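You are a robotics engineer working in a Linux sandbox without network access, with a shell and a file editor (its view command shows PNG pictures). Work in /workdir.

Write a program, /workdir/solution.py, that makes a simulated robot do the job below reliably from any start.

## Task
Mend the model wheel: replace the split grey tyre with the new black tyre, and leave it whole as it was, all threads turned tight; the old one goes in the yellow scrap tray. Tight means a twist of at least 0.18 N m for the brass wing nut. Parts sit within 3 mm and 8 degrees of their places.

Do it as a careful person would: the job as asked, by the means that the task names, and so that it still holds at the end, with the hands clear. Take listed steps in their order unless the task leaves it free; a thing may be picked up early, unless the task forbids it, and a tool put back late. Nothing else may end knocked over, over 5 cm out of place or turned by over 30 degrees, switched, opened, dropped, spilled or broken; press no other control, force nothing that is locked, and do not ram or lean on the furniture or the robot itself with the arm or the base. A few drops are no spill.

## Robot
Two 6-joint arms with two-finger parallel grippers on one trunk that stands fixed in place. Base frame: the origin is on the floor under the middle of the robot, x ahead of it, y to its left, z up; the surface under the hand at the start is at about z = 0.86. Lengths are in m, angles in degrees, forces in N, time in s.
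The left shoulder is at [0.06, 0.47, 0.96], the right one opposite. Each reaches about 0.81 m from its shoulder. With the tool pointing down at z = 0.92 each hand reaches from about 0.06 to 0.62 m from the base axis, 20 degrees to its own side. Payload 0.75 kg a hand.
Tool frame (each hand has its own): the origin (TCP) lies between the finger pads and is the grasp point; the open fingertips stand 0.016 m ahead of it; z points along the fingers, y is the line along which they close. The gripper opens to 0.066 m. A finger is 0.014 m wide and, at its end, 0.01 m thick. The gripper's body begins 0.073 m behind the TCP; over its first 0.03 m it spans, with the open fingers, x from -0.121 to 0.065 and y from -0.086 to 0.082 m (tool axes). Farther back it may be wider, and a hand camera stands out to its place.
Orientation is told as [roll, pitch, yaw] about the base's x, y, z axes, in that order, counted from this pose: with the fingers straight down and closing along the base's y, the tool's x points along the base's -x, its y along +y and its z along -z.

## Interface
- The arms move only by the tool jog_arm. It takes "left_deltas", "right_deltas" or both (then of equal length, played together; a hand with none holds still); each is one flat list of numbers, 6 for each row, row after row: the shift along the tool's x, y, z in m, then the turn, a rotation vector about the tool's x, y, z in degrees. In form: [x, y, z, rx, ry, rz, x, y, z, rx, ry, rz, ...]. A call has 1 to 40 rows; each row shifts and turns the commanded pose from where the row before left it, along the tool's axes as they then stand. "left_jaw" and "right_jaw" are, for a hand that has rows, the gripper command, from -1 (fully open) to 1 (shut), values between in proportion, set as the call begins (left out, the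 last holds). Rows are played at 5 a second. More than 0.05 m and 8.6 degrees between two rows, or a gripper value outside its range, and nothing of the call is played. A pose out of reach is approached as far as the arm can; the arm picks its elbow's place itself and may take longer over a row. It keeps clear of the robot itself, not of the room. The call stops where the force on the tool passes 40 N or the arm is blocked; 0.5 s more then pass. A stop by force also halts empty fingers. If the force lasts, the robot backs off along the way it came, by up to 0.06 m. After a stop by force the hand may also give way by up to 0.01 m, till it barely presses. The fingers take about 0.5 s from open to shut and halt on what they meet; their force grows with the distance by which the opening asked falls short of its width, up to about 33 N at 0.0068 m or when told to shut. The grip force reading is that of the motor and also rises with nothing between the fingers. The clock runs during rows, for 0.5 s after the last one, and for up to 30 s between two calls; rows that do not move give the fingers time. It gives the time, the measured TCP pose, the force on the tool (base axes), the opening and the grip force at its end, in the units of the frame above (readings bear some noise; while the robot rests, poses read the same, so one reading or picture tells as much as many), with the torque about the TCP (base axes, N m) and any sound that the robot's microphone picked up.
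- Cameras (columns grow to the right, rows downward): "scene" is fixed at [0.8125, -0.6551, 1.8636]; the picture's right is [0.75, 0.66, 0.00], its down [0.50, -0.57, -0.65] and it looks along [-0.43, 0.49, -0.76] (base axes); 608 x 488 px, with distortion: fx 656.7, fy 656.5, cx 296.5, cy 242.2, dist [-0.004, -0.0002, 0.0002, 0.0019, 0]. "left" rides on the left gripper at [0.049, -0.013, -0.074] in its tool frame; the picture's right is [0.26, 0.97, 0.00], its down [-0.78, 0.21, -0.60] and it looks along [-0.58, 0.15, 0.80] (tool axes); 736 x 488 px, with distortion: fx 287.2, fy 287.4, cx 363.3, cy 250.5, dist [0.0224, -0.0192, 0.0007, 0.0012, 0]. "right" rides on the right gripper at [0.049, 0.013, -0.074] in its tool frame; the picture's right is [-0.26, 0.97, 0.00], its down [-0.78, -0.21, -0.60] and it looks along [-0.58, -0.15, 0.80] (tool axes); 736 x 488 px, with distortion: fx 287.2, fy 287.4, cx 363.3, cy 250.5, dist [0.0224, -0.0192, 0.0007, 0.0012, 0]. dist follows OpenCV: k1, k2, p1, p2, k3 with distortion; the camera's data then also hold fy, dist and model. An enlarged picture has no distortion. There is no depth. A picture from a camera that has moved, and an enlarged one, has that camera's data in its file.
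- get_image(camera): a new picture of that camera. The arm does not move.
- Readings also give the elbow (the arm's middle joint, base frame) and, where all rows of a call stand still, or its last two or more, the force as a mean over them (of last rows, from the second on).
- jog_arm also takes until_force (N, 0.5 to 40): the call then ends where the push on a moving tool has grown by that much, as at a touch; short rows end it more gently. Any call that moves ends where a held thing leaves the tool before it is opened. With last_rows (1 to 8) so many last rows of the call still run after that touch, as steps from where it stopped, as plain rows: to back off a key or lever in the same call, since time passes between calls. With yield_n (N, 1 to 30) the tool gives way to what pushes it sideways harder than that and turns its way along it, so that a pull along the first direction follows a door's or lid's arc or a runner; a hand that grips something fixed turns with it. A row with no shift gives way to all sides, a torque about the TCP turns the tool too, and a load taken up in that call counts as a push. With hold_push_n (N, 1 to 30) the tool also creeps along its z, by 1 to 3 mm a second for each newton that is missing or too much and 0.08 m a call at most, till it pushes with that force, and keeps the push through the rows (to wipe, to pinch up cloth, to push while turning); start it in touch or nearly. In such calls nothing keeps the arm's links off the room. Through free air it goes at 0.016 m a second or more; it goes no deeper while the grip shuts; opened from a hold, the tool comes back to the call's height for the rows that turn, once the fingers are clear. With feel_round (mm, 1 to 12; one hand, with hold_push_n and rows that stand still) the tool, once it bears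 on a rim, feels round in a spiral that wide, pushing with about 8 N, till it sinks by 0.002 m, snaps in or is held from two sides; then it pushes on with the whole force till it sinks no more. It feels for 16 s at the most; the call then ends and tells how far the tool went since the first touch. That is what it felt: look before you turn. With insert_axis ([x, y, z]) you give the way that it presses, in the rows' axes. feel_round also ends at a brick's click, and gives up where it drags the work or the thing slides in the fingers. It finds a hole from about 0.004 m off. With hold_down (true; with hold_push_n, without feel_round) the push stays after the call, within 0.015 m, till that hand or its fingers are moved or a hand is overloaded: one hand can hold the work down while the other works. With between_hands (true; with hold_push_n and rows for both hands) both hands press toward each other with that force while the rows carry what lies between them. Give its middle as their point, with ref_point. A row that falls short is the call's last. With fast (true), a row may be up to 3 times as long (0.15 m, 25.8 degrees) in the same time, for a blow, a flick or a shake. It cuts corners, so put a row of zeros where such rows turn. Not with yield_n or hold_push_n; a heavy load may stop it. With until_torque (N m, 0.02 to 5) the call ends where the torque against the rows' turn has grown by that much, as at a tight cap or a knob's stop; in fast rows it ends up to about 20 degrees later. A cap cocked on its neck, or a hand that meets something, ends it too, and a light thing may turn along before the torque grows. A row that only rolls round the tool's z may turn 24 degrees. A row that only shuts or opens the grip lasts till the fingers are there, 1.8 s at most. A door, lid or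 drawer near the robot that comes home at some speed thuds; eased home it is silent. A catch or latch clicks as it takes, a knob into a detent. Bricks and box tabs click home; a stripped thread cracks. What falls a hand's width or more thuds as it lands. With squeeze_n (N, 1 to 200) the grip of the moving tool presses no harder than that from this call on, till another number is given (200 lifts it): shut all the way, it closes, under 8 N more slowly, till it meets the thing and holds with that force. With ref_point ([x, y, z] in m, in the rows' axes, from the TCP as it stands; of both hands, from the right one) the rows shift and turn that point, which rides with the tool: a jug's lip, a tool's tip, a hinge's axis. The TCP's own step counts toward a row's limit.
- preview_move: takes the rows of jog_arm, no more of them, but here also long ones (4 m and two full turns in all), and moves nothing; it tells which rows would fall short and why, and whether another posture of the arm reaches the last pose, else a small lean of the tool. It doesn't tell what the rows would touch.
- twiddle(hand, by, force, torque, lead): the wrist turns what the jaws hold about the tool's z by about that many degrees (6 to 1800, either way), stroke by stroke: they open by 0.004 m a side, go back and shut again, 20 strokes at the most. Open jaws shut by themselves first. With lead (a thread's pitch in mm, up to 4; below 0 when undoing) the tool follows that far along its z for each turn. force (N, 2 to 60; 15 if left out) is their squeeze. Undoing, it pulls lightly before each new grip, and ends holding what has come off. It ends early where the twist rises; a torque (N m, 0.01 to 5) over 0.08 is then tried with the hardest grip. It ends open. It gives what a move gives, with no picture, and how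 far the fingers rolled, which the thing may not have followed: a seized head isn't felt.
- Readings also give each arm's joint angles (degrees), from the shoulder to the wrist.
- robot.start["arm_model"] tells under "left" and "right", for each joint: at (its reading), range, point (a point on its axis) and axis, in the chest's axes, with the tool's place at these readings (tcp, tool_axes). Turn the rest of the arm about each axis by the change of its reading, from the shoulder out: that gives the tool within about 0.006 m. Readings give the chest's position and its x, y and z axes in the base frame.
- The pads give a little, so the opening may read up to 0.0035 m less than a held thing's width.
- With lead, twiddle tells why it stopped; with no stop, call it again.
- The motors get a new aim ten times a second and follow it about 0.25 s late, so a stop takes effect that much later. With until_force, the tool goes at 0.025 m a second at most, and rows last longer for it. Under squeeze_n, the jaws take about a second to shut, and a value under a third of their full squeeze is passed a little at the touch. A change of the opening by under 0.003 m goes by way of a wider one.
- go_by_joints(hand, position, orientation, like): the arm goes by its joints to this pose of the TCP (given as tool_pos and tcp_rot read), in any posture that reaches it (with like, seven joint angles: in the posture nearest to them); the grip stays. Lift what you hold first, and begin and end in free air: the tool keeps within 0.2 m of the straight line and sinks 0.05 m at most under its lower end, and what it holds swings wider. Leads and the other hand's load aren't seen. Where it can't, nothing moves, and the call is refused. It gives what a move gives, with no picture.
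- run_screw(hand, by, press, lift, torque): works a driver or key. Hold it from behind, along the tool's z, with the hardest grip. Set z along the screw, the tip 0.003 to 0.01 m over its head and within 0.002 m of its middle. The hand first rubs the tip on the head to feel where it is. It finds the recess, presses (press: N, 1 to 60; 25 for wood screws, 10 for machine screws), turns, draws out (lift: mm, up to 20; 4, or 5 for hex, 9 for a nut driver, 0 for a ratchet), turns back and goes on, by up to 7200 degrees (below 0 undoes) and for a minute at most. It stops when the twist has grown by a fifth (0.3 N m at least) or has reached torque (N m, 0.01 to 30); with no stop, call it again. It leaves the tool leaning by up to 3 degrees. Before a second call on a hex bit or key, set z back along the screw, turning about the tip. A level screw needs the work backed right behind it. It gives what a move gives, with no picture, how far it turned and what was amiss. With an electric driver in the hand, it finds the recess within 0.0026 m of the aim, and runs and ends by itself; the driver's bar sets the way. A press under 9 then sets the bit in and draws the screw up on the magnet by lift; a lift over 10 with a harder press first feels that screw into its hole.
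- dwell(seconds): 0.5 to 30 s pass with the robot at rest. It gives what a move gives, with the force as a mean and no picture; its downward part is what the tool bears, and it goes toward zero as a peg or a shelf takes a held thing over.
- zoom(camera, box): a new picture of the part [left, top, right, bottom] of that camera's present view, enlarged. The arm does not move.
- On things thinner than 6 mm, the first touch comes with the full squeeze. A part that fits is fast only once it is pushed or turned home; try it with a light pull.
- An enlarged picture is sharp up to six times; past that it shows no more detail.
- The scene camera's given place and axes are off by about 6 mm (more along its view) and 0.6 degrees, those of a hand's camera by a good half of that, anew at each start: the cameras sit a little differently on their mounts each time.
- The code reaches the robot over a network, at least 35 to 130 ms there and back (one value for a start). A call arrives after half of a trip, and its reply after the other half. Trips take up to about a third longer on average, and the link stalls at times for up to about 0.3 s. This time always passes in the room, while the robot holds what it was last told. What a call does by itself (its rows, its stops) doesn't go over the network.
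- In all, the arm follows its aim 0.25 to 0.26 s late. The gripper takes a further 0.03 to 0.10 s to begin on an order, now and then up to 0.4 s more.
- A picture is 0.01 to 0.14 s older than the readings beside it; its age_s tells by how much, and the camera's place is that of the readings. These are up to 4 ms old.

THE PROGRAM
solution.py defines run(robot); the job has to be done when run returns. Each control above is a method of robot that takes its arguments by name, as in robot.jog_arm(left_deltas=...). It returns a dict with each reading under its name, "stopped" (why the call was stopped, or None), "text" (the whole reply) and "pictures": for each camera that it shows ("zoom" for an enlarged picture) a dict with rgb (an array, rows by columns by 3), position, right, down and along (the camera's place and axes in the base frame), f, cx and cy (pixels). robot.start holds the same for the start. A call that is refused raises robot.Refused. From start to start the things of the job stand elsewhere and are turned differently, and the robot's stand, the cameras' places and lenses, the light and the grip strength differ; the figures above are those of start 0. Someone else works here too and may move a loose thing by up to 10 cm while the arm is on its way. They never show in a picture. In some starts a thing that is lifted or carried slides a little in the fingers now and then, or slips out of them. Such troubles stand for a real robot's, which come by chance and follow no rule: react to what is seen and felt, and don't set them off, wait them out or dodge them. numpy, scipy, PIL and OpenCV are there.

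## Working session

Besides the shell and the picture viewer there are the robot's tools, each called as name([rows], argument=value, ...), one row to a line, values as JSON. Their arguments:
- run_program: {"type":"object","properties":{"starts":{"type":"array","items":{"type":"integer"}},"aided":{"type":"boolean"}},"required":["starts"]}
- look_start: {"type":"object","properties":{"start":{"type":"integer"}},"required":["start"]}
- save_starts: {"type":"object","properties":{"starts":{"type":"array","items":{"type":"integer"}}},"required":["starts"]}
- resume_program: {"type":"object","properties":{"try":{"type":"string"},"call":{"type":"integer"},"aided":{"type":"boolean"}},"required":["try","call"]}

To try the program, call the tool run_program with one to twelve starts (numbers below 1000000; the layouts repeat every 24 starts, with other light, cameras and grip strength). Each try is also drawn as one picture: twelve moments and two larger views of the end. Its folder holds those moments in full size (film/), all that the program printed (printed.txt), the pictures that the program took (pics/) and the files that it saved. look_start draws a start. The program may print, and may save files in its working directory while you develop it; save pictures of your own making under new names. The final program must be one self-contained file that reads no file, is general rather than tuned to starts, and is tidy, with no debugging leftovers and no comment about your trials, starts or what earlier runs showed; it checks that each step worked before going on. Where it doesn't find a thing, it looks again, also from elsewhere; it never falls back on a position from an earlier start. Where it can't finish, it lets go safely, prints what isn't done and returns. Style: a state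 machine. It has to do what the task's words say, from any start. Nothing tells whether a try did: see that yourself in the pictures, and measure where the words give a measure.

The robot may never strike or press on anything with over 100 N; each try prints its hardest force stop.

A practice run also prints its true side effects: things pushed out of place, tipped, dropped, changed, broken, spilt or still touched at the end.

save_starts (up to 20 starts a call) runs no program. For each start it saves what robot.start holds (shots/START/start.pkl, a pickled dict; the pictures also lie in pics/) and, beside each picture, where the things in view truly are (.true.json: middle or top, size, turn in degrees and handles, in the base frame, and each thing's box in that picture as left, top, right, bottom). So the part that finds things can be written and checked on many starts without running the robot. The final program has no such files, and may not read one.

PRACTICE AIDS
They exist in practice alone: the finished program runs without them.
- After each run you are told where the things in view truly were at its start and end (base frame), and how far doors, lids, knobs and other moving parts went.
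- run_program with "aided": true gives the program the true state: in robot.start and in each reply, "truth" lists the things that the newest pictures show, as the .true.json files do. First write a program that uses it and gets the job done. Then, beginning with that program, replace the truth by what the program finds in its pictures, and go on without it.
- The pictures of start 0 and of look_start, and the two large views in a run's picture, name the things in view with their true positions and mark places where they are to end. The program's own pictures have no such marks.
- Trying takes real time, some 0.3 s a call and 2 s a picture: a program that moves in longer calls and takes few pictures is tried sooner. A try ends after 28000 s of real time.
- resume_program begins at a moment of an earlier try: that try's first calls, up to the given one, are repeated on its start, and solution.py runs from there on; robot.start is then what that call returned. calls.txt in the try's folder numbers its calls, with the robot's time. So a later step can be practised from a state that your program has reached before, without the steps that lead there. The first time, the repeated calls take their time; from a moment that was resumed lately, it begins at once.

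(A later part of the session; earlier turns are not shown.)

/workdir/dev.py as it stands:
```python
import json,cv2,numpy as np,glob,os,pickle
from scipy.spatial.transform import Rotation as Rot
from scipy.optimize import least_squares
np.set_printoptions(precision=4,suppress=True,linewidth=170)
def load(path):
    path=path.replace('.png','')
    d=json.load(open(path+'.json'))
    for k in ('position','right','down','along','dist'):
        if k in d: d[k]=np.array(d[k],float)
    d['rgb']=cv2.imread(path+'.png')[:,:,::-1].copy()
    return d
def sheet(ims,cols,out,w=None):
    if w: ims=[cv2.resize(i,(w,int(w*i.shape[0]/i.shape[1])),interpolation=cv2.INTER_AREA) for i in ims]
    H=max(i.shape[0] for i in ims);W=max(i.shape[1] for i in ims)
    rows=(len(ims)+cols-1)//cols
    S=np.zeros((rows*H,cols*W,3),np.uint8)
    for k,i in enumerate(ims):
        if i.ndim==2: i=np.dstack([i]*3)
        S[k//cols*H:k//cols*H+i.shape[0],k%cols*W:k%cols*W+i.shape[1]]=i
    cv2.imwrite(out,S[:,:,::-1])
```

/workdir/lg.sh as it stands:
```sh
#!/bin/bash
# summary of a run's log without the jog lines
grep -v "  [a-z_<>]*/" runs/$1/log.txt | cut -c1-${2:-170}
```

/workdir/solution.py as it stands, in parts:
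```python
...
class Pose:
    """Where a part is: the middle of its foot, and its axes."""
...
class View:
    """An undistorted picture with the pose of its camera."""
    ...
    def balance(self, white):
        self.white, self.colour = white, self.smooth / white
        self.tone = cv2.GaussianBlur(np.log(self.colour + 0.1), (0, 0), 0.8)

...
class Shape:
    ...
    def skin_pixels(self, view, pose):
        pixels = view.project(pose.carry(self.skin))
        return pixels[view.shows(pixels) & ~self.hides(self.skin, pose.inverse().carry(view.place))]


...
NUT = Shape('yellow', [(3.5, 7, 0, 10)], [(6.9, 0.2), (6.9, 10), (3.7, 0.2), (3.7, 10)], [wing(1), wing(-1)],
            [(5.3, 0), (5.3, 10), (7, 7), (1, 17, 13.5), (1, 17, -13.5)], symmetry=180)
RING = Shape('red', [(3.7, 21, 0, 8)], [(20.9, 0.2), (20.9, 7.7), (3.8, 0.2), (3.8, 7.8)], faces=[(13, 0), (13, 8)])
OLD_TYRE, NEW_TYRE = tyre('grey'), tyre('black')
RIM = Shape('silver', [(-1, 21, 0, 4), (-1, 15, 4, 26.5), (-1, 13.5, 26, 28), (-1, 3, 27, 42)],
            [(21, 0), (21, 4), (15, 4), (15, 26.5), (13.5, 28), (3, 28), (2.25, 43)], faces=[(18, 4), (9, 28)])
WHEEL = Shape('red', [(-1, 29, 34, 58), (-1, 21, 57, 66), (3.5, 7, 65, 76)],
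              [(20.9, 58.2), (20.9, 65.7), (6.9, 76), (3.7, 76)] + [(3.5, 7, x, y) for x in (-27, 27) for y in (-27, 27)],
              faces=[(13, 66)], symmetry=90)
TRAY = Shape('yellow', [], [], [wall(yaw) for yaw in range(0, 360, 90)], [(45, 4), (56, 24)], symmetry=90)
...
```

```bash
cd /workdir && ./lg.sh 027_start1 150 | grep -v see_nut | head -90; echo; ./lg.sh 027_start5 150 | awk '/== scrap/,0' | head -70
```

```text
#0 == find_wheel call 0 t=0 real=0
#4 SEE1 find_wheel wheel [412.8 -58.4 857.8] tilt 0.8 yaw -0 m=0.76 
#4 axle [412.6 -58.7 860. ] off [12.6 11.3 -0. ]
#6 SEE2 locate scrap tray [ 21.4 131.5 862.5] tilt 0.4 yaw 80 m=0.29 | true [ 19. 132. 860.] tilt 0 yaw -99.0
#12 SEE3 locate scrap tray [ 22.5 131.3 864.5] tilt 0.6 yaw 80 m=0.30 | true [ 19. 132. 860.] tilt 0 yaw -99.0
#16 SEE4 locate scrap tray [ 15.3 109.8 858.5] tilt 0.3 yaw 80 m=0.13 | true [ 19. 132. 860.] tilt 0 yaw -99.0
#20 SEE5 locate scrap tray [ 22.7 131.8 864.6] tilt 1.3 yaw 80 m=0.30 | true [ 19. 132. 860.] tilt 0 yaw -99.0
#24 SEE6 locate scrap tray [ 15.4 118.1 858.5] tilt 1.1 yaw 80 m=0.28 | true [ 19. 132. 860.] tilt 0 yaw -99.0
#28 SEE7 locate scrap tray [ 22.4 131.4 864.3] tilt 0.5 yaw 80 m=0.29 | true [ 19. 132. 860.] tilt 0 yaw -99.0
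#32 SEE8 locate scrap tray [  6.3 113.2 862.5] tilt 4.8 yaw 79 m=0.36 | true [ 19. 132. 860.] tilt 0 yaw -99.0
#36 SEE9 locate scrap tray [ 20.9 131.7 861.6] tilt 0.5 yaw 80 m=0.28 | true [ 19. 132. 860.] tilt 0 yaw -99.0
#37 SEE10 locate scrap tray [-86.4   7.4 864.8] tilt 1.5 yaw 19 m=0.03 | true [ 19. 132. 860.] tilt 0 yaw -99.0
#38 SEE11 locate scrap tray [ -3.7 -25.  864.4] tilt 1.5 yaw 10 m=0.04 | true [ 19. 132. 860.] tilt 0 yaw -99.0
#44 SEE12 calibrate red bead ring [-12.2 -18.5 930.1] tilt 4.2 yaw 0 m=0.45 | true [  0.    0.  918.1] tilt 0 yaw -90.0
#48 SEE13 calibrate red bead ring [  2.7   4.7 908.5] tilt 1.6 yaw -0 m=0.67 | true [  0.    0.  918.1] tilt 0 yaw -90.0
#52 SEE14 calibrate red bead ring [  1.2   1.6 913.6] tilt 4.6 yaw 0 m=0.61 | true [  0.    0.  918.1] tilt 0 yaw -90.0
#56 SEE15 calibrate red bead ring [  0.2   0.3 917.3] tilt 1.6 yaw -0 m=0.64 | true [  0.    0.  918.1] tilt 0 yaw -90.0
#56 cal [ 0.  -0.3  0.6  1.6 -1.6 -1.1] [13.3  6.1  2.1 -3.8  1.6  4.4] [-0.287  0.029 -0.119] 0.7087
#56 SEE16 find_wheel wheel [  0.   0. 860.] tilt 0.0 yaw -0 m=0.69 
#56 SEE17 find_wheel wheel [  0.   0. 860.] tilt 0.0 yaw -0 m=0.75 
#56 SEE18 find_wheel wheel [  0.   0. 860.] tilt 0.0 yaw -0 m=0.67 
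#56 SEE19 find_wheel wheel [  0.   0. 860.] tilt 0.0 yaw -0 m=0.72 
#58 == undo_nut call 58 t=72 real=98
#188 heights [924.5 926.3 927.3 927.3 927.9 928.3 929.1 929.3 929.8 930.6 931.  931.5 931.9 932.1 932.  932.2]
#200 SEE36 undo_nut red bead ring [  0.4   0.3 918.7] tilt 2.6 yaw 0 m=0.39 | true [  0.    1.  918.1] tilt 0 yaw -54.0
#208 spot [ 0.024 -0.092  0.05 ] 0.0584 0.0922
#212 SEE37 in_hand brass wing nut [ 26.4 -91.4 906.8] tilt 4.4 yaw -111 m=0.77 | true [ 25.  -91.  907.6] tilt 5 yaw -111.0
#212 held wing nut [-0.5 -0.5 17. ] [-1.3 -0.1] 0.8338
#227 SEE38 spot brass wing nut [ 24.3 -90.5 858.4] tilt 1.9 yaw -111 m=0.69 | true [ 23.  -90.  859.6] tilt 0 yaw -110.0
#227 == remove_nut call 227 t=301 real=383
#227 == remove_ring call 227 t=301 real=383
#230 grasp bead ring right roll -4.4 lean 0. cost 0.2187
#236 SEE39 spot red bead ring [  0.4  -0.  917.9] tilt 0.1 yaw -0 m=0.67 | true [  0.    1.  918.1] tilt 0 yaw -54.0
#266 SEE40 in_hand red bead ring [  1.5  -0.8 959.3] tilt 2.1 yaw 0 m=0.79 | true [  1.    0.  959.1] tilt 2 yaw -54.0
#266 held bead ring [-0.1 -0.3 17.8] [ 0.3 -0.5] -135.4
#270 spot [ 0.082 -0.066  0.05 ] 0.0559 0.0334
#274 SEE41 in_hand red bead ring [ 83.4 -63.  898.5] tilt 4.0 yaw -36 m=0.84 | true [ 83.  -63.  898.1] tilt 4 yaw -91.0
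#274 held bead ring [-0.1 -0.3 17.6] [ 0.166 -0.421] -135.4
#290 SEE42 spot red bead ring [ 83.  -65.1 860.3] tilt 0.7 yaw -36 m=0.80 | true [ 83.  -65.  860.1] tilt 0 yaw -91.0
#290 == remove_ring call 290 t=356 real=449
#290 == scrap_tyre call 290 t=356 real=449
#293 grasp grey tyre right roll -4.4 lean 0. cost 0.2187
#299 SEE43 spot split grey tyre [ -0.3  -0.2 894.2] tilt 0.3 yaw 0 m=0.46 | true [  0.    0.  894.1] tilt 0 yaw -54.0
#341 SEE44 in_hand split grey tyre [ -1.   -1.4 944.2] tilt 1.6 yaw -1 m=0.59 | true [ -1.   -1.  944.1] tilt 2 yaw -55.0
#341 held grey tyre [ 1.4 -0.3 20.5] [-1.2 -0. ] -134.3
#346 SEE45 scrap_tyre scrap tray [ 13.1 132.9 864. ] tilt 4.6 yaw 81 m=0.22 | true [ 19. 132. 860.] tilt 0 yaw -99.0
#350 SEE46 in_hand split grey tyre [ 15.2 132.8 903.7] tilt 21.3 yaw 9 m=0.50 | true [ 16.  133.  903.1] tilt 21 yaw -43.0
#350 held grey tyre [ 1.4 -0.3 20.5] [-1.2 -0.1] -135.4
#366 SEE47 spot split grey tyre [ 10.6 136.  864.8] tilt 1.0 yaw 8 m=0.16 | true [ 12.  136.  864.1] tilt 0 yaw -43.0
#366 MISHAP the grey tyre is not as it should be
#369 == scrap_tyre call 369 t=426 real=520
#371 SEE48 locate split grey tyre [ -1.7  -3.5 869. ] tilt 11.9 yaw -180 m=0.19 | true [ 12.  136.  864.1] tilt 0 yaw -43.0
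#372 SEE49 locate split grey tyre [ 14.6 136.2 866.7] tilt 1.3 yaw -2 m=0.57 | true [ 12.  136.  864.1] tilt 0 yaw -43.0
#372 == fit_tyre call 372 t=426 real=526
#374 SEE50 locate new black tyre [-56.4 -59.1 858.2] tilt 1.5 yaw -2 m=0.60 | true [-58.  -60.  860.1] tilt 0 yaw -162.0
#378 SEE51 spot rim [ -0.1  -0.2 889.6] tilt 0.3 yaw -0 m=0.62 | true [  0.    0.  889.5] tilt 0 yaw -58.0
#381 grasp black tyre right roll -49.9 lean 0. cost 7.2
#386 SEE52 spot new black tyre [-58.3 -61.9 860. ] tilt 0.5 yaw -2 m=0.59 | true [-58.  -60.  860.1] tilt 0 yaw -162.0
#407 SEE53 in_hand new black tyre [-59.8 -64.9 884.5] tilt 1.1 yaw -2 m=0.60 | true [-60.  -63.  884.1] tilt 1 yaw -162.0
#407 held black tyre [ 0.2 -0.5 21.4] [-0.7  0.3] -178.7
#412 SEE54 in_hand new black tyre [  2.5   1.8 960.3] tilt 5.7 yaw 48 m=0.59 | true [  3.    2.  960.1] tilt 6 yaw -118.0
#412 held black tyre [ 0.4 -0.4 21.5] [-0.8  0.2] -178.5
#446 came to 0.8945
#451 SEE55 spot new black tyre [  0.2  -0.2 894. ] tilt 0.6 yaw 48 m=0.49 | true [  0.    0.  894.1] tilt 0 yaw -118.0
#451 == fit_tyre call 451 t=500 real=607
#451 == fit_ring call 451 t=500 real=607
#454 grasp bead ring right roll -8.5 lean 0. cost 1.1542
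#460 SEE56 spot red bead ring [ 83.  -65.2 860.4] tilt 0.6 yaw -36 m=0.78 | true [ 83.  -65.  860.1] tilt 0 yaw -91.0
#476 SEE57 in_hand red bead ring [ 80.7 -68.5 885.5] tilt 1.4 yaw -36 m=0.81 | true [ 80.  -68.  885.1] tilt 1 yaw -90.0
#476 held bead ring [ 1.  -0.3 16.6] [-0.7  0.1] -114.3
#481 SEE58 in_hand red bead ring [ -0.3   1.  957. ] tilt 3.2 yaw -16 m=0.79 | true [  0.    2.  957.1] tilt 3 yaw -70.0
#481 held bead ring [ 1.  -0.3 16.6] [-0.7  0.1] -114.1
#512 came to 0.9185
#516 SEE59 spot red bead ring [ -0.1  -0.  918.4] tilt 0.7 yaw -16 m=0.67 | true [  0.    1.  918.1] tilt 0 yaw -63.0
#516 == fit_ring call 516 t=556 real=668
#516 == start_nut call 516 t=556 real=668
#519 grasp wing nut right roll 29.0 lean 0. cost 3.3
#525 SEE60 spot brass wing nut [ 24.2 -90.6 858.5] tilt 2.1 yaw -111 m=0.66 | true [ 23.  -90.  859.6] tilt 0 yaw -110.0
#550 SEE61 in_hand brass wing nut [ 23.7 -92.4 885.2] tilt 1.9 yaw -111 m=0.75 | true [ 22.  -92.  886.6] tilt 1 yaw -110.0
#550 held wing nut [ 0.8 -0.6 18.1] [-2.   0.3] -0.0213
#555 SEE62 in_hand brass wing nut [  0.1   2.2 960.5] tilt 3.3 yaw 9 m=0.71 | true [  1.    2.  961.6] tilt 2 yaw 10.0
#555 held wing nut [ 1.2 -0.4 17.6] [-2.7  0.2] 0.2188
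#570 came to 0.9315
#575 == drive_nut call 575 t=615 real=723
#669 heights [931.  930.4 930.2 929.6 928.8 928.4 928.  927.5 927.  926.2 925.3 924.3]
#669 == tighten_nut call 669 t=771 real=919
#696 twists 0. 0.02 0.08 0.09 0.06 0.04 -0.03 0.03 0.06 0.15 0.15 0.15 0.18 0.16 0.19 0.18 0.25 0.26 0.25 0.21 0.3 0.29 0.32 0.3 0.36 0.37
#699 == inspect call 699 t=819 real=998
#704 SEE76 spot brass wing nut [  0.3   0.  924.7] tilt 1.6 yaw 144 m=0.63 | true [  0.    0.  925.6] tilt 0 yaw -36.0
#706 SEE77 spot red bead ring [ -0.8  -0.7 918.6] tilt 0.7 yaw -17 m=0.63 | true [ -1.    0.  918.1] tilt 0 yaw 62.0

#273 == scrap_tyre call 273 t=338 real=420
#276 grasp grey tyre left roll 4.0 lean 0. cost 30.2
#282 SEE41 spot split grey tyre [  0.5   0.  894.2] tilt 0.5 yaw 0 m=0.48 | true [  0.    0.  894.1] tilt 0 yaw -55.0
#328 spot [ 0.004 -0.094  0.05 ] 0.056 -0.0182
#332 SEE42 in_hand split grey tyre [  5.9 -96.8 895.6] tilt 7.7 yaw -7 m=0.61 | true [  5.  -96.  895.1] tilt 8 yaw -65.0
#332 held grey tyre [ 0.6  0.  21.8] [-1.  -0.2] 131.7
#347 SEE43 spot split grey tyre [  4.4 -94.9 860.1] tilt 0.5 yaw -5 m=0.56 | true [  4.  -95.  860.1] tilt 0 yaw -64.0
#350 grasp grey tyre right roll -8.5 lean 0. cost 0.9088
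#358 SEE44 calibrate split grey tyre [ 16.  -83.2 845.8] tilt 0.7 yaw -5 m=0.27 | true [  4.  -95.  860.1] tilt 0 yaw -64.0
#362 SEE45 calibrate split grey tyre [ -1.5 -97.9 863. ] tilt 5.2 yaw -5 m=0.53 | true [  4.  -95.  860.1] tilt 0 yaw -64.0
#366 SEE46 calibrate split grey tyre [  3.4 -93.1 859.1] tilt 2.9 yaw -5 m=0.57 | true [  4.  -95.  860.1] tilt 0 yaw -64.0
#370 SEE47 calibrate split grey tyre [  5.2 -95.6 859.5] tilt 0.5 yaw -5 m=0.56 | true [  4.  -95.  860.1] tilt 0 yaw -64.0
#370 cal [-0.6 -0.1 -0.2  4.5  2.7  0.3] [10.6 -5.8  3.2  2.9 -0.5 -6.4] [-0.235  0.189  0.084] 0.5206
#370 SEE48 take split grey tyre [  4.4 -94.9 860.1] tilt 0.5 yaw -5 m=0.54 | true [  4.  -95.  860.1] tilt 0 yaw -64.0
#370 SEE49 take split grey tyre [  4.4 -94.9 860.1] tilt 0.5 yaw -5 m=0.48 | true [  4.  -95.  860.1] tilt 0 yaw -64.0
#370 SEE50 take split grey tyre [  4.4 -94.9 860.1] tilt 0.5 yaw -5 m=0.58 | true [  4.  -95.  860.1] tilt 0 yaw -64.0
#370 SEE51 take split grey tyre [  4.4 -94.9 860.1] tilt 0.5 yaw -5 m=0.48 | true [  4.  -95.  860.1] tilt 0 yaw -64.0
#377 SEE52 spot split grey tyre [  4.4 -95.2 860.1] tilt 0.8 yaw -5 m=0.57 | true [  4.  -95.  860.1] tilt 0 yaw -64.0
#397 SEE53 in_hand split grey tyre [  3.5 -96.7 879.9] tilt 0.9 yaw -11 m=0.59 | true [  3.  -96.  880.1] tilt 0 yaw -64.0
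#397 held grey tyre [ 1.2 -0.1 22.4] [-0.8 -0.7] -124.3
#403 SEE54 scrap_tyre scrap tray [  36.2 -216.7  859. ] tilt 0.7 yaw 0 m=0.17 | true [  43. -216.  860.] tilt 0 yaw 92.0
#407 SEE55 in_hand split grey tyre [  39.7 -214.7  908.2] tilt 5.1 yaw -10 m=0.61 | true [  37.  -214.   906.1] tilt 5 yaw -67.0
#407 held grey tyre [ 1.1 -0.1 22.5] [-0.8 -0.7] -128.6
#423 SEE56 spot split grey tyre [  35.9 -214.6  865.5] tilt 0.7 yaw -9 m=0.13 | true [  34.  -215.   864.1] tilt 0 yaw -66.0
#423 MISHAP the grey tyre is not as it should be
#426 == scrap_tyre call 426 t=493 real=577
#428 SEE57 locate split grey tyre [ -1.7  -1.4 869.1] tilt 13.4 yaw 135 m=0.17 | true [  34.  -215.   864.1] tilt 0 yaw -66.0
#429 SEE58 locate split grey tyre [ 176.6 -112.8  874.7] tilt 24.2 yaw -150 m=0.12 | true [  34.  -215.   864.1] tilt 0 yaw -66.0
#430 SEE59 locate split grey tyre [168.9 257.8 881.4] tilt 88.7 yaw -60 m=0.20 | true [  34.  -215.   864.1] tilt 0 yaw -66.0
#434 SEE60 locate split grey tyre [ 156.8 -113.6  875.6] tilt 41.9 yaw 164 m=0.09 | true [  34.  -215.   864.1] tilt 0 yaw -66.0
#436 SEE61 locate split grey tyre [250.3 -16.1 873.2] tilt 23.2 yaw 165 m=0.22 | true [  34.  -215.   864.1] tilt 0 yaw -66.0
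#438 SEE62 locate split grey tyre [291.2  20.9 874.3] tilt 25.3 yaw 163 m=0.26 | true [  34.  -215.   864.1] tilt 0 yaw -66.0
#444 SEE63 locate split grey tyre [ -2.1   5.4 915.5] tilt 89.6 yaw -30 m=0.26 | true [  34.  -215.   864.1] tilt 0 yaw -66.0
#446 SEE64 locate split grey tyre [  2.5   5.3 869.6] tilt 25.2 yaw -18 m=0.19 | true [  34.  -215.   864.1] tilt 0 yaw -66.0
#447 SEE65 locate split grey tyre [ 167.4 -117.   873.3] tilt 38.9 yaw 153 m=0.12 | true [  34.  -215.   864.1] tilt 0 yaw -66.0
#448 SEE66 locate split grey tyre [169.8 256.5 881.6] tilt 89.1 yaw -60 m=0.20 | true [  34.  -215.   864.1] tilt 0 yaw -66.0
#452 SEE67 locate split grey tyre [303.5 -37.8 874.6] tilt 39.1 yaw 104 m=0.15 | true [  34.  -215.   864.1] tilt 0 yaw -66.0
#454 SEE68 locate split grey tyre [161.  -83.9 878.5] tilt 40.3 yaw 74 m=0.09 | true [  34.  -215.   864.1] tilt 0 yaw -66.0
#456 SEE69 locate split grey tyre [ 23.9  18.4 883.2] tilt 91.8 yaw -26 m=0.04 | true [  34.  -215.   864.1] tilt 0 yaw -66.0
#460 SEE70 locate split grey tyre [ -6.6 -14.7 900.2] tilt 14.9 yaw 151 m=0.16 | true [  34.  -215.   864.1] tilt 0 yaw -66.0
#462 SEE71 locate split grey tyre [  2.6   5.2 869.8] tilt 25.0 yaw -18 m=0.18 | true [  34.  -215.   864.1] tilt 0 yaw -66.0
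#463 SEE72 locate split grey tyre [ 167.3 -117.1  873.4] tilt 39.3 yaw 153 m=0.13 | true [  34.  -215.   864.1] tilt 0 yaw -66.0
#464 SEE73 locate split grey tyre [168.8 257.9 881.3] tilt 88.7 yaw -60 m=0.21 | true [  34.  -215.   864.1] tilt 0 yaw -66.0
#468 SEE74 locate split grey tyre [  1.5   9.  874. ] tilt 42.8 yaw -12 m=0.22 | true [  34.  -215.   864.1] tilt 0 yaw -66.0
#470 SEE75 locate split grey tyre [-196.7  -97.4  879.9] tilt 42.7 yaw -91 m=0.12 | true [  34.  -215.   864.1] tilt 0 yaw -66.0
#472 SEE76 locate split grey tyre [304.2 -18.  881.1] tilt 41.5 yaw 150 m=0.26 | true [  34.  -215.   864.1] tilt 0 yaw -66.0
#476 SEE77 locate split grey tyre [  4.9   6.9 908.4] tilt 40.4 yaw 60 m=0.15 | true [  34.  -215.   864.1] tilt 0 yaw -66.0
#478 SEE78 locate split grey tyre [  7.1  -3.9 868.9] tilt 13.4 yaw -118 m=0.19 | true [  34.  -215.   864.1] tilt 0 yaw -66.0
#479 SEE79 locate split grey tyre [ 167.4 -117.   873.5] tilt 39.3 yaw 153 m=0.12 | true [  34.  -215.   864.1] tilt 0 yaw -66.0
#480 SEE80 locate split grey tyre [168.7 258.1 881.6] tilt 89.1 yaw -60 m=0.21 | true [  34.  -215.   864.1] tilt 0 yaw -66.0
#484 SEE81 locate split grey tyre [142.7 -78.3 870.4] tilt 24.6 yaw 61 m=0.07 | true [  34.  -215.   864.1] tilt 0 yaw -66.0
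#486 SEE82 locate split grey tyre [-15.6  -6.  866.4] tilt 13.4 yaw 76 m=0.17 | true [  34.  -215.   864.1] tilt 0 yaw -66.0
#488 SEE83 locate split grey tyre [ 74.   -1.8 859.7] tilt 0.3 yaw 1 m=0.63 | true [  34.  -215.   864.1] tilt 0 yaw -66.0
#491 grasp grey tyre left roll 28.5 lean 0. cost 31.8
#496 SEE84 spot split grey tyre [ 74.4  -1.9 860.3] tilt 0.6 yaw 2 m=0.52 | true [  34.  -215.   864.1] tilt 0 yaw -66.0
#519 spot [ 0.01  -0.094  0.05 ] 0.0568 -0.0217
#523 SEE85 in_hand split grey tyre [ 12.2 -95.6 898.6] tilt 7.9 yaw -37 m=0.48 | true [  34.  -215.   864.1] tilt 0 yaw -66.0
#523 held grey tyre [ 0.2  0.1 22.3] [-1.4 -0.6] 162.7
#539 SEE86 spot split grey tyre [  6.5 -90.9 860. ] tilt 0.6 yaw -38 m=0.56 | true [  34.  -215.   864.1] tilt 0 yaw -66.0
#542 grasp grey tyre right roll 6.4 lean 0. cost 0.9122
#549 SEE87 spot split grey tyre [  6.2 -91.1 860. ] tilt 0.7 yaw -40 m=0.51 | true [  34.  -215.   864.1] tilt 0 yaw -66.0
#572 SEE88 in_hand split grey tyre [  6.3 -93.1 878.7] tilt 0.7 yaw -47 m=0.26 | true [  34.  -215.   864.1] tilt 0 yaw -66.0
#572 held grey tyre [-0. -0. 20.] [-0.1 -0.9] -73.8
#578 SEE89 scrap_tyre scrap tray [  47.6 -215.1  857.2] tilt 0.9 yaw 1 m=0.17 | true [  43. -216.  860.] tilt 0 yaw 92.0
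#582 SEE90 in_hand split grey tyre [  53.4 -213.2  900.8] tilt 4.6 yaw -66 m=0.38 | true [  34.  -215.   864.1] tilt 0 yaw -66.0
#582 held grey tyre [-0.1 -0.  20.1] [-0.2 -0.9] -73.2
#595 SEE91 spot split grey tyre [  39.4 -213.2  865.4] tilt 2.2 yaw -65 m=0.05 | true [  14.  -216.   864.1] tilt 0 yaw -63.0
#595 MISHAP the grey tyre is not as it should be
#598 == scrap_tyre call 598 t=687 real=803
#600 SEE92 locate split grey tyre [  6.2   2.2 874.9] tilt 25.0 yaw -18 m=0.19 | true [  14.  -216.   864.1] tilt 0 yaw -63.0
```

```bash
cd /workdir && ls runs/027_start5/pics | grep png | tr '\n' ' ' | cut -c1-600; cat runs/027_start5/pics/005_zoom.json | head -c 600; cat > ds.py <<'E'
import pickle,glob,os,sys,json,numpy as np,cv2
os.makedirs('/workdir/tmp/w',exist_ok=True); _c=os.getcwd(); os.chdir('/workdir/tmp/w'); sys.path.insert(0,'/workdir')
import solution as S
from solution import *
os.chdir(_c); S.record=lambda *a:None; S.note=lambda *a:None
SH={'brass wing nut':NUT,'red bead ring':RING,'split grey tyre':OLD_TYRE,'new black tyre':NEW_TYRE,'rim':RIM,'wheel':WHEEL,'scrap tray':TRAY}
def sees(run):
    return [dict(pickle.load(open(f,'rb')),n=int(f[-7:-4]),run=run) for f in sorted(glob.glob(f'/workdir/runs/{run}/see*.pkl'))]
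_J={}
def picfile(d):
    run=d['run']
    if run not in _J: _J[run]=[(f,json.load(open(f))) for f in sorted(glob.glob(f'/workdir/runs/{run}/pics/*zoom.json'))]
    c=[(abs(j['f']-d['f'])+abs(j['cx']-d['middle'][0])+abs(j['cy']-d['middle'][1]),abs(int(os.path.basename(f).split('_')[0])-d['call']),f,j) for f,j in _J[run]]
    c=[x for x in c if x[0]<0.3]
    return min(c,key=lambda x:x[1])[2:]
def view(d,white=None):
    f,j=picfile(d); A=d['axes']
    v=View(dict(rgb=cv2.imread(f[:-5]+'.png')[:,:,::-1].copy(),f=d['f'],cx=d['middle'][0],cy=d['middle'][1],position=d['place'],right=A[:,0],down=A[:,1],along=A[:,2]))
    v.own=v.white; v.balance(d['white'] if white is None else white); v.cam=j.get('camera','?')
    if d['tool']: v.tool=Pose(*d['tool'])
    return v
E
cat > t20.py <<'E'
from ds import *
for run in ('027_start5','027_start1'):
  for d in sees(run):
    if 'tyre' in d['name'] and d['who'] in('spot','in_hand') or (d['m']>.45 and d['who']=='locate') or d['n']%12==0:
        v=view(d); sh=SH[d['name']]; px=sh.skin_pixels(v,Pose(*d['pose'])).astype(int)
        c=np.median(v.smooth[px[:,1],px[:,0]],axis=0) if len(px) else 0
        print(run,d['n'],d['who'],d['name'],'hand' if d['tool'] else 'scene','own white',v.own,'skin',c,'m',round(d['m'],2))
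E
python3 t20.py
```

```text
000_left.png 000_right.png 000_scene.png 004_zoom.png 005_zoom.png 006_zoom.png 007_zoom.png 009_zoom.png 013_zoom.png 014_zoom.png 016_zoom.png 018_zoom.png 022_zoom.png 023_zoom.png 025_zoom.png 029_zoom.png 030_zoom.png 032_zoom.png 034_zoom.png 038_zoom.png 039_zoom.png 041_zoom.png 042_zoom.png 049_zoom.png 054_zoom.png 059_zoom.png 064_zoom.png 066_zoom.png 093_zoom.png 104_zoom.png 111_zoom.png 121_zoom.png 130_zoom.png 141_zoom.png 149_zoom.png 156_zoom.png 163_zoom.png 177_zoom.png 185_zoom.png 192_zoom.png 200_zoom.png 207_zoom.png 219_zoom.png 224_zoom.png 226_zoom.png 230_zoom.png 
{"position": [1.0459, -0.3734, 1.8311], "right": [0.4349, 0.9005, 0.0], "down": [0.6469, -0.3124, -0.6957], "along": [-0.6265, 0.3025, -0.7184], "f": 3896.4, "cx": -105.1, "cy": -52.5, "age_s": 0.039}027_start5 12 calibrate red bead ring hand own white [209.4 232.3 252.2] skin [136.9  42.4  43.1] m 0.67
027_start5 24 see_nut brass wing nut hand own white [173.5 191.3 206.5] skin [67.6 58.7 26.6] m 0.73
027_start5 36 spot brass wing nut hand own white [162.1 179.2 194.5] skin [139.7 129.9  71. ] m 0.71
027_start5 41 spot split grey tyre hand own white [200.  222.  241.3] skin [109.4 133.3 160.8] m 0.48
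027_start5 42 in_hand split grey tyre hand own white [194.2 215.5 236.2] skin [ 77.4  94.7 116.3] m 0.61
027_start5 43 spot split grey tyre hand own white [192.8 213.6 231.6] skin [116.3 140.6 172.3] m 0.56
027_start5 48 take split grey tyre hand own white [203.  197.1 196. ] skin [117.1 123.3 139.3] m 0.54
027_start5 52 spot split grey tyre hand own white [191.9 186.4 185.5] skin [111.9 118.4 135.4] m 0.57
027_start5 53 in_hand split grey tyre hand own white [180.9 175.  172.1] skin [ 94.4  99.4 110.9] m 0.59
027_start5 55 in_hand split grey tyre hand own white [183.6 178.  175.6] skin [ 88.3  93.1 104.4] m 0.61
027_start5 56 spot split grey tyre hand own white [125.5 129.6 137.9] skin [111.9 117.7 132.8] m 0.13
027_start5 60 locate split grey tyre hand own white [207.1 200.8 198.1] skin [111.2 107.3 105.8] m 0.09
027_start5 72 locate split grey tyre scene own white [226.8 239.3 249.5] skin [ 77.6  96.3 124.8] m 0.13
027_start5 83 locate split grey tyre hand own white [211.8 234.5 254.2] skin [66.1 80.8 99. ] m 0.63
027_start5 84 spot split grey tyre hand own white [192.9 214.4 233.4] skin [52.2 64.  80.1] m 0.52
027_start5 85 in_hand split grey tyre hand own white [202.6 224.4 244.3] skin [57.8 70.6 86.8] m 0.48
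027_start5 86 spot split grey tyre hand own white [178.5 197.8 214.6] skin [56.4 68.9 87. ] m 0.56
027_start5 87 spot split grey tyre hand own white [209.5 202.9 200.3] skin [50.7 53.6 62.4] m 0.51
027_start5 88 in_hand split grey tyre hand own white [171.5 165.8 163. ] skin [33.1 34.9 40.3] m 0.26
027_start5 90 in_hand split grey tyre hand own white [191.8 185.9 182.9] skin [42.8 45.4 51.9] m 0.38
027_start5 91 spot split grey tyre hand own white [164.9 149.   92. ] skin [50.4 52.9 57.2] m 0.05
027_start5 96 locate split grey tyre hand own white [193.  187.5 185.2] skin [63.2 58.9 71.6] m 0.23
027_start5 108 locate split grey tyre scene own white [204.7 223.5 246.9] skin [124.7 143.5 165.7] m 0.21
027_start5 120 locate split grey tyre scene own white [227.1 239.6 249.8] skin [ 76.6  94.5 124.1] m 0.13
027_start1 12 calibrate red bead ring hand own white [202.4 193.3 177.9] skin [116.7  27.5  21.7] m 0.45
027_start1 24 see_nut brass wing nut hand own white [178.6 169.5 153.9] skin [71.3 50.1 16.4] m 0.68
027_start1 36 undo_nut red bead ring hand own white [183.9 173.3 157.6] skin [78.8 24.6 15.5] m 0.39
027_start1 43 spot split grey tyre hand own white [215.3 205.4 189.6] skin [109.5 114.1 116.7] m 0.46
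027_start1 44 in_hand split grey tyre hand own white [198.9 189.8 175.3] skin [86.9 88.8 89.2] m 0.59
027_start1 46 in_hand split grey tyre hand own white [175.3 171.5 161.5] skin [79.1 81.7 83.5] m 0.5
027_start1 47 spot split grey tyre hand own white [124.4 124.9 121.8] skin [101.8 106.3 110.3] m 0.16
027_start1 48 locate split grey tyre scene own white [189.5 188.2 172.8] skin [105.7 113.7 117.9] m 0.19
027_start1 49 locate split grey tyre scene own white [166.  164.1 149. ] skin [112.2 120.6 122.9] m 0.57
027_start1 50 locate new black tyre scene own white [196.  194.8 179.9] skin [47.6 52.2 54.8] m 0.6
027_start1 52 spot new black tyre hand own white [218.7 209.3 194. ] skin [60.8 62.9 65.1] m 0.59
027_start1 53 in_hand new black tyre hand own white [223.5 213.6 197.3] skin [53.8 55.2 55.9] m 0.6
027_start1 54 in_hand new black tyre hand own white [202.8 193.5 178. ] skin [40.7 41.3 42. ] m 0.59
027_start1 55 spot new black tyre hand own white [200.3 190.9 175.7] skin [48.  50.2 51.5] m 0.49
027_start1 60 spot brass wing nut hand own white [219.2 209.4 192.6] skin [102.3  78.4  29.7] m 0.66
027_start1 72 see_nut brass wing nut hand own white [228.6 218.2 201.4] skin [154.8 120.6  51.1] m 0.7
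027_start1 78 spot new black tyre hand own white [220.8 211.1 194.5] skin [56.5 40.5 34. ] m 0.1
027_start1 82 spot new black tyre hand own white [187.9 178.8 164. ] skin [79.1 35.2 18.2] m 0.07
027_start1 84 spot red bead ring hand own white [201.1 191.9 176. ] skin [98.8 26.1 17.2] m 0.63
027_start1 86 spot new black tyre hand own white [214.5 204.  187.2] skin [98.9 32.  21.5] m 0.07
027_start1 90 spot new black tyre hand own white [200.3 190.4 174.7] skin [91.8 30.3 19. ] m 0.06
027_start1 94 spot new black tyre hand own white [211.  200.7 184.1] skin [104.7  32.   21.1] m 0.06
```

```bash
cd /workdir && python3 - <<'E'
from dev import *
ims=[cv2.imread(f'runs/{r}/see{n:03d}.jpg')[:,:,::-1] for r,n in (('027_start1',2),('027_start1',8),('027_start1',45),('027_start5',54))]
sheet(ims,2,'tmp/a.png',700)
E
```

```text
(no output)
```

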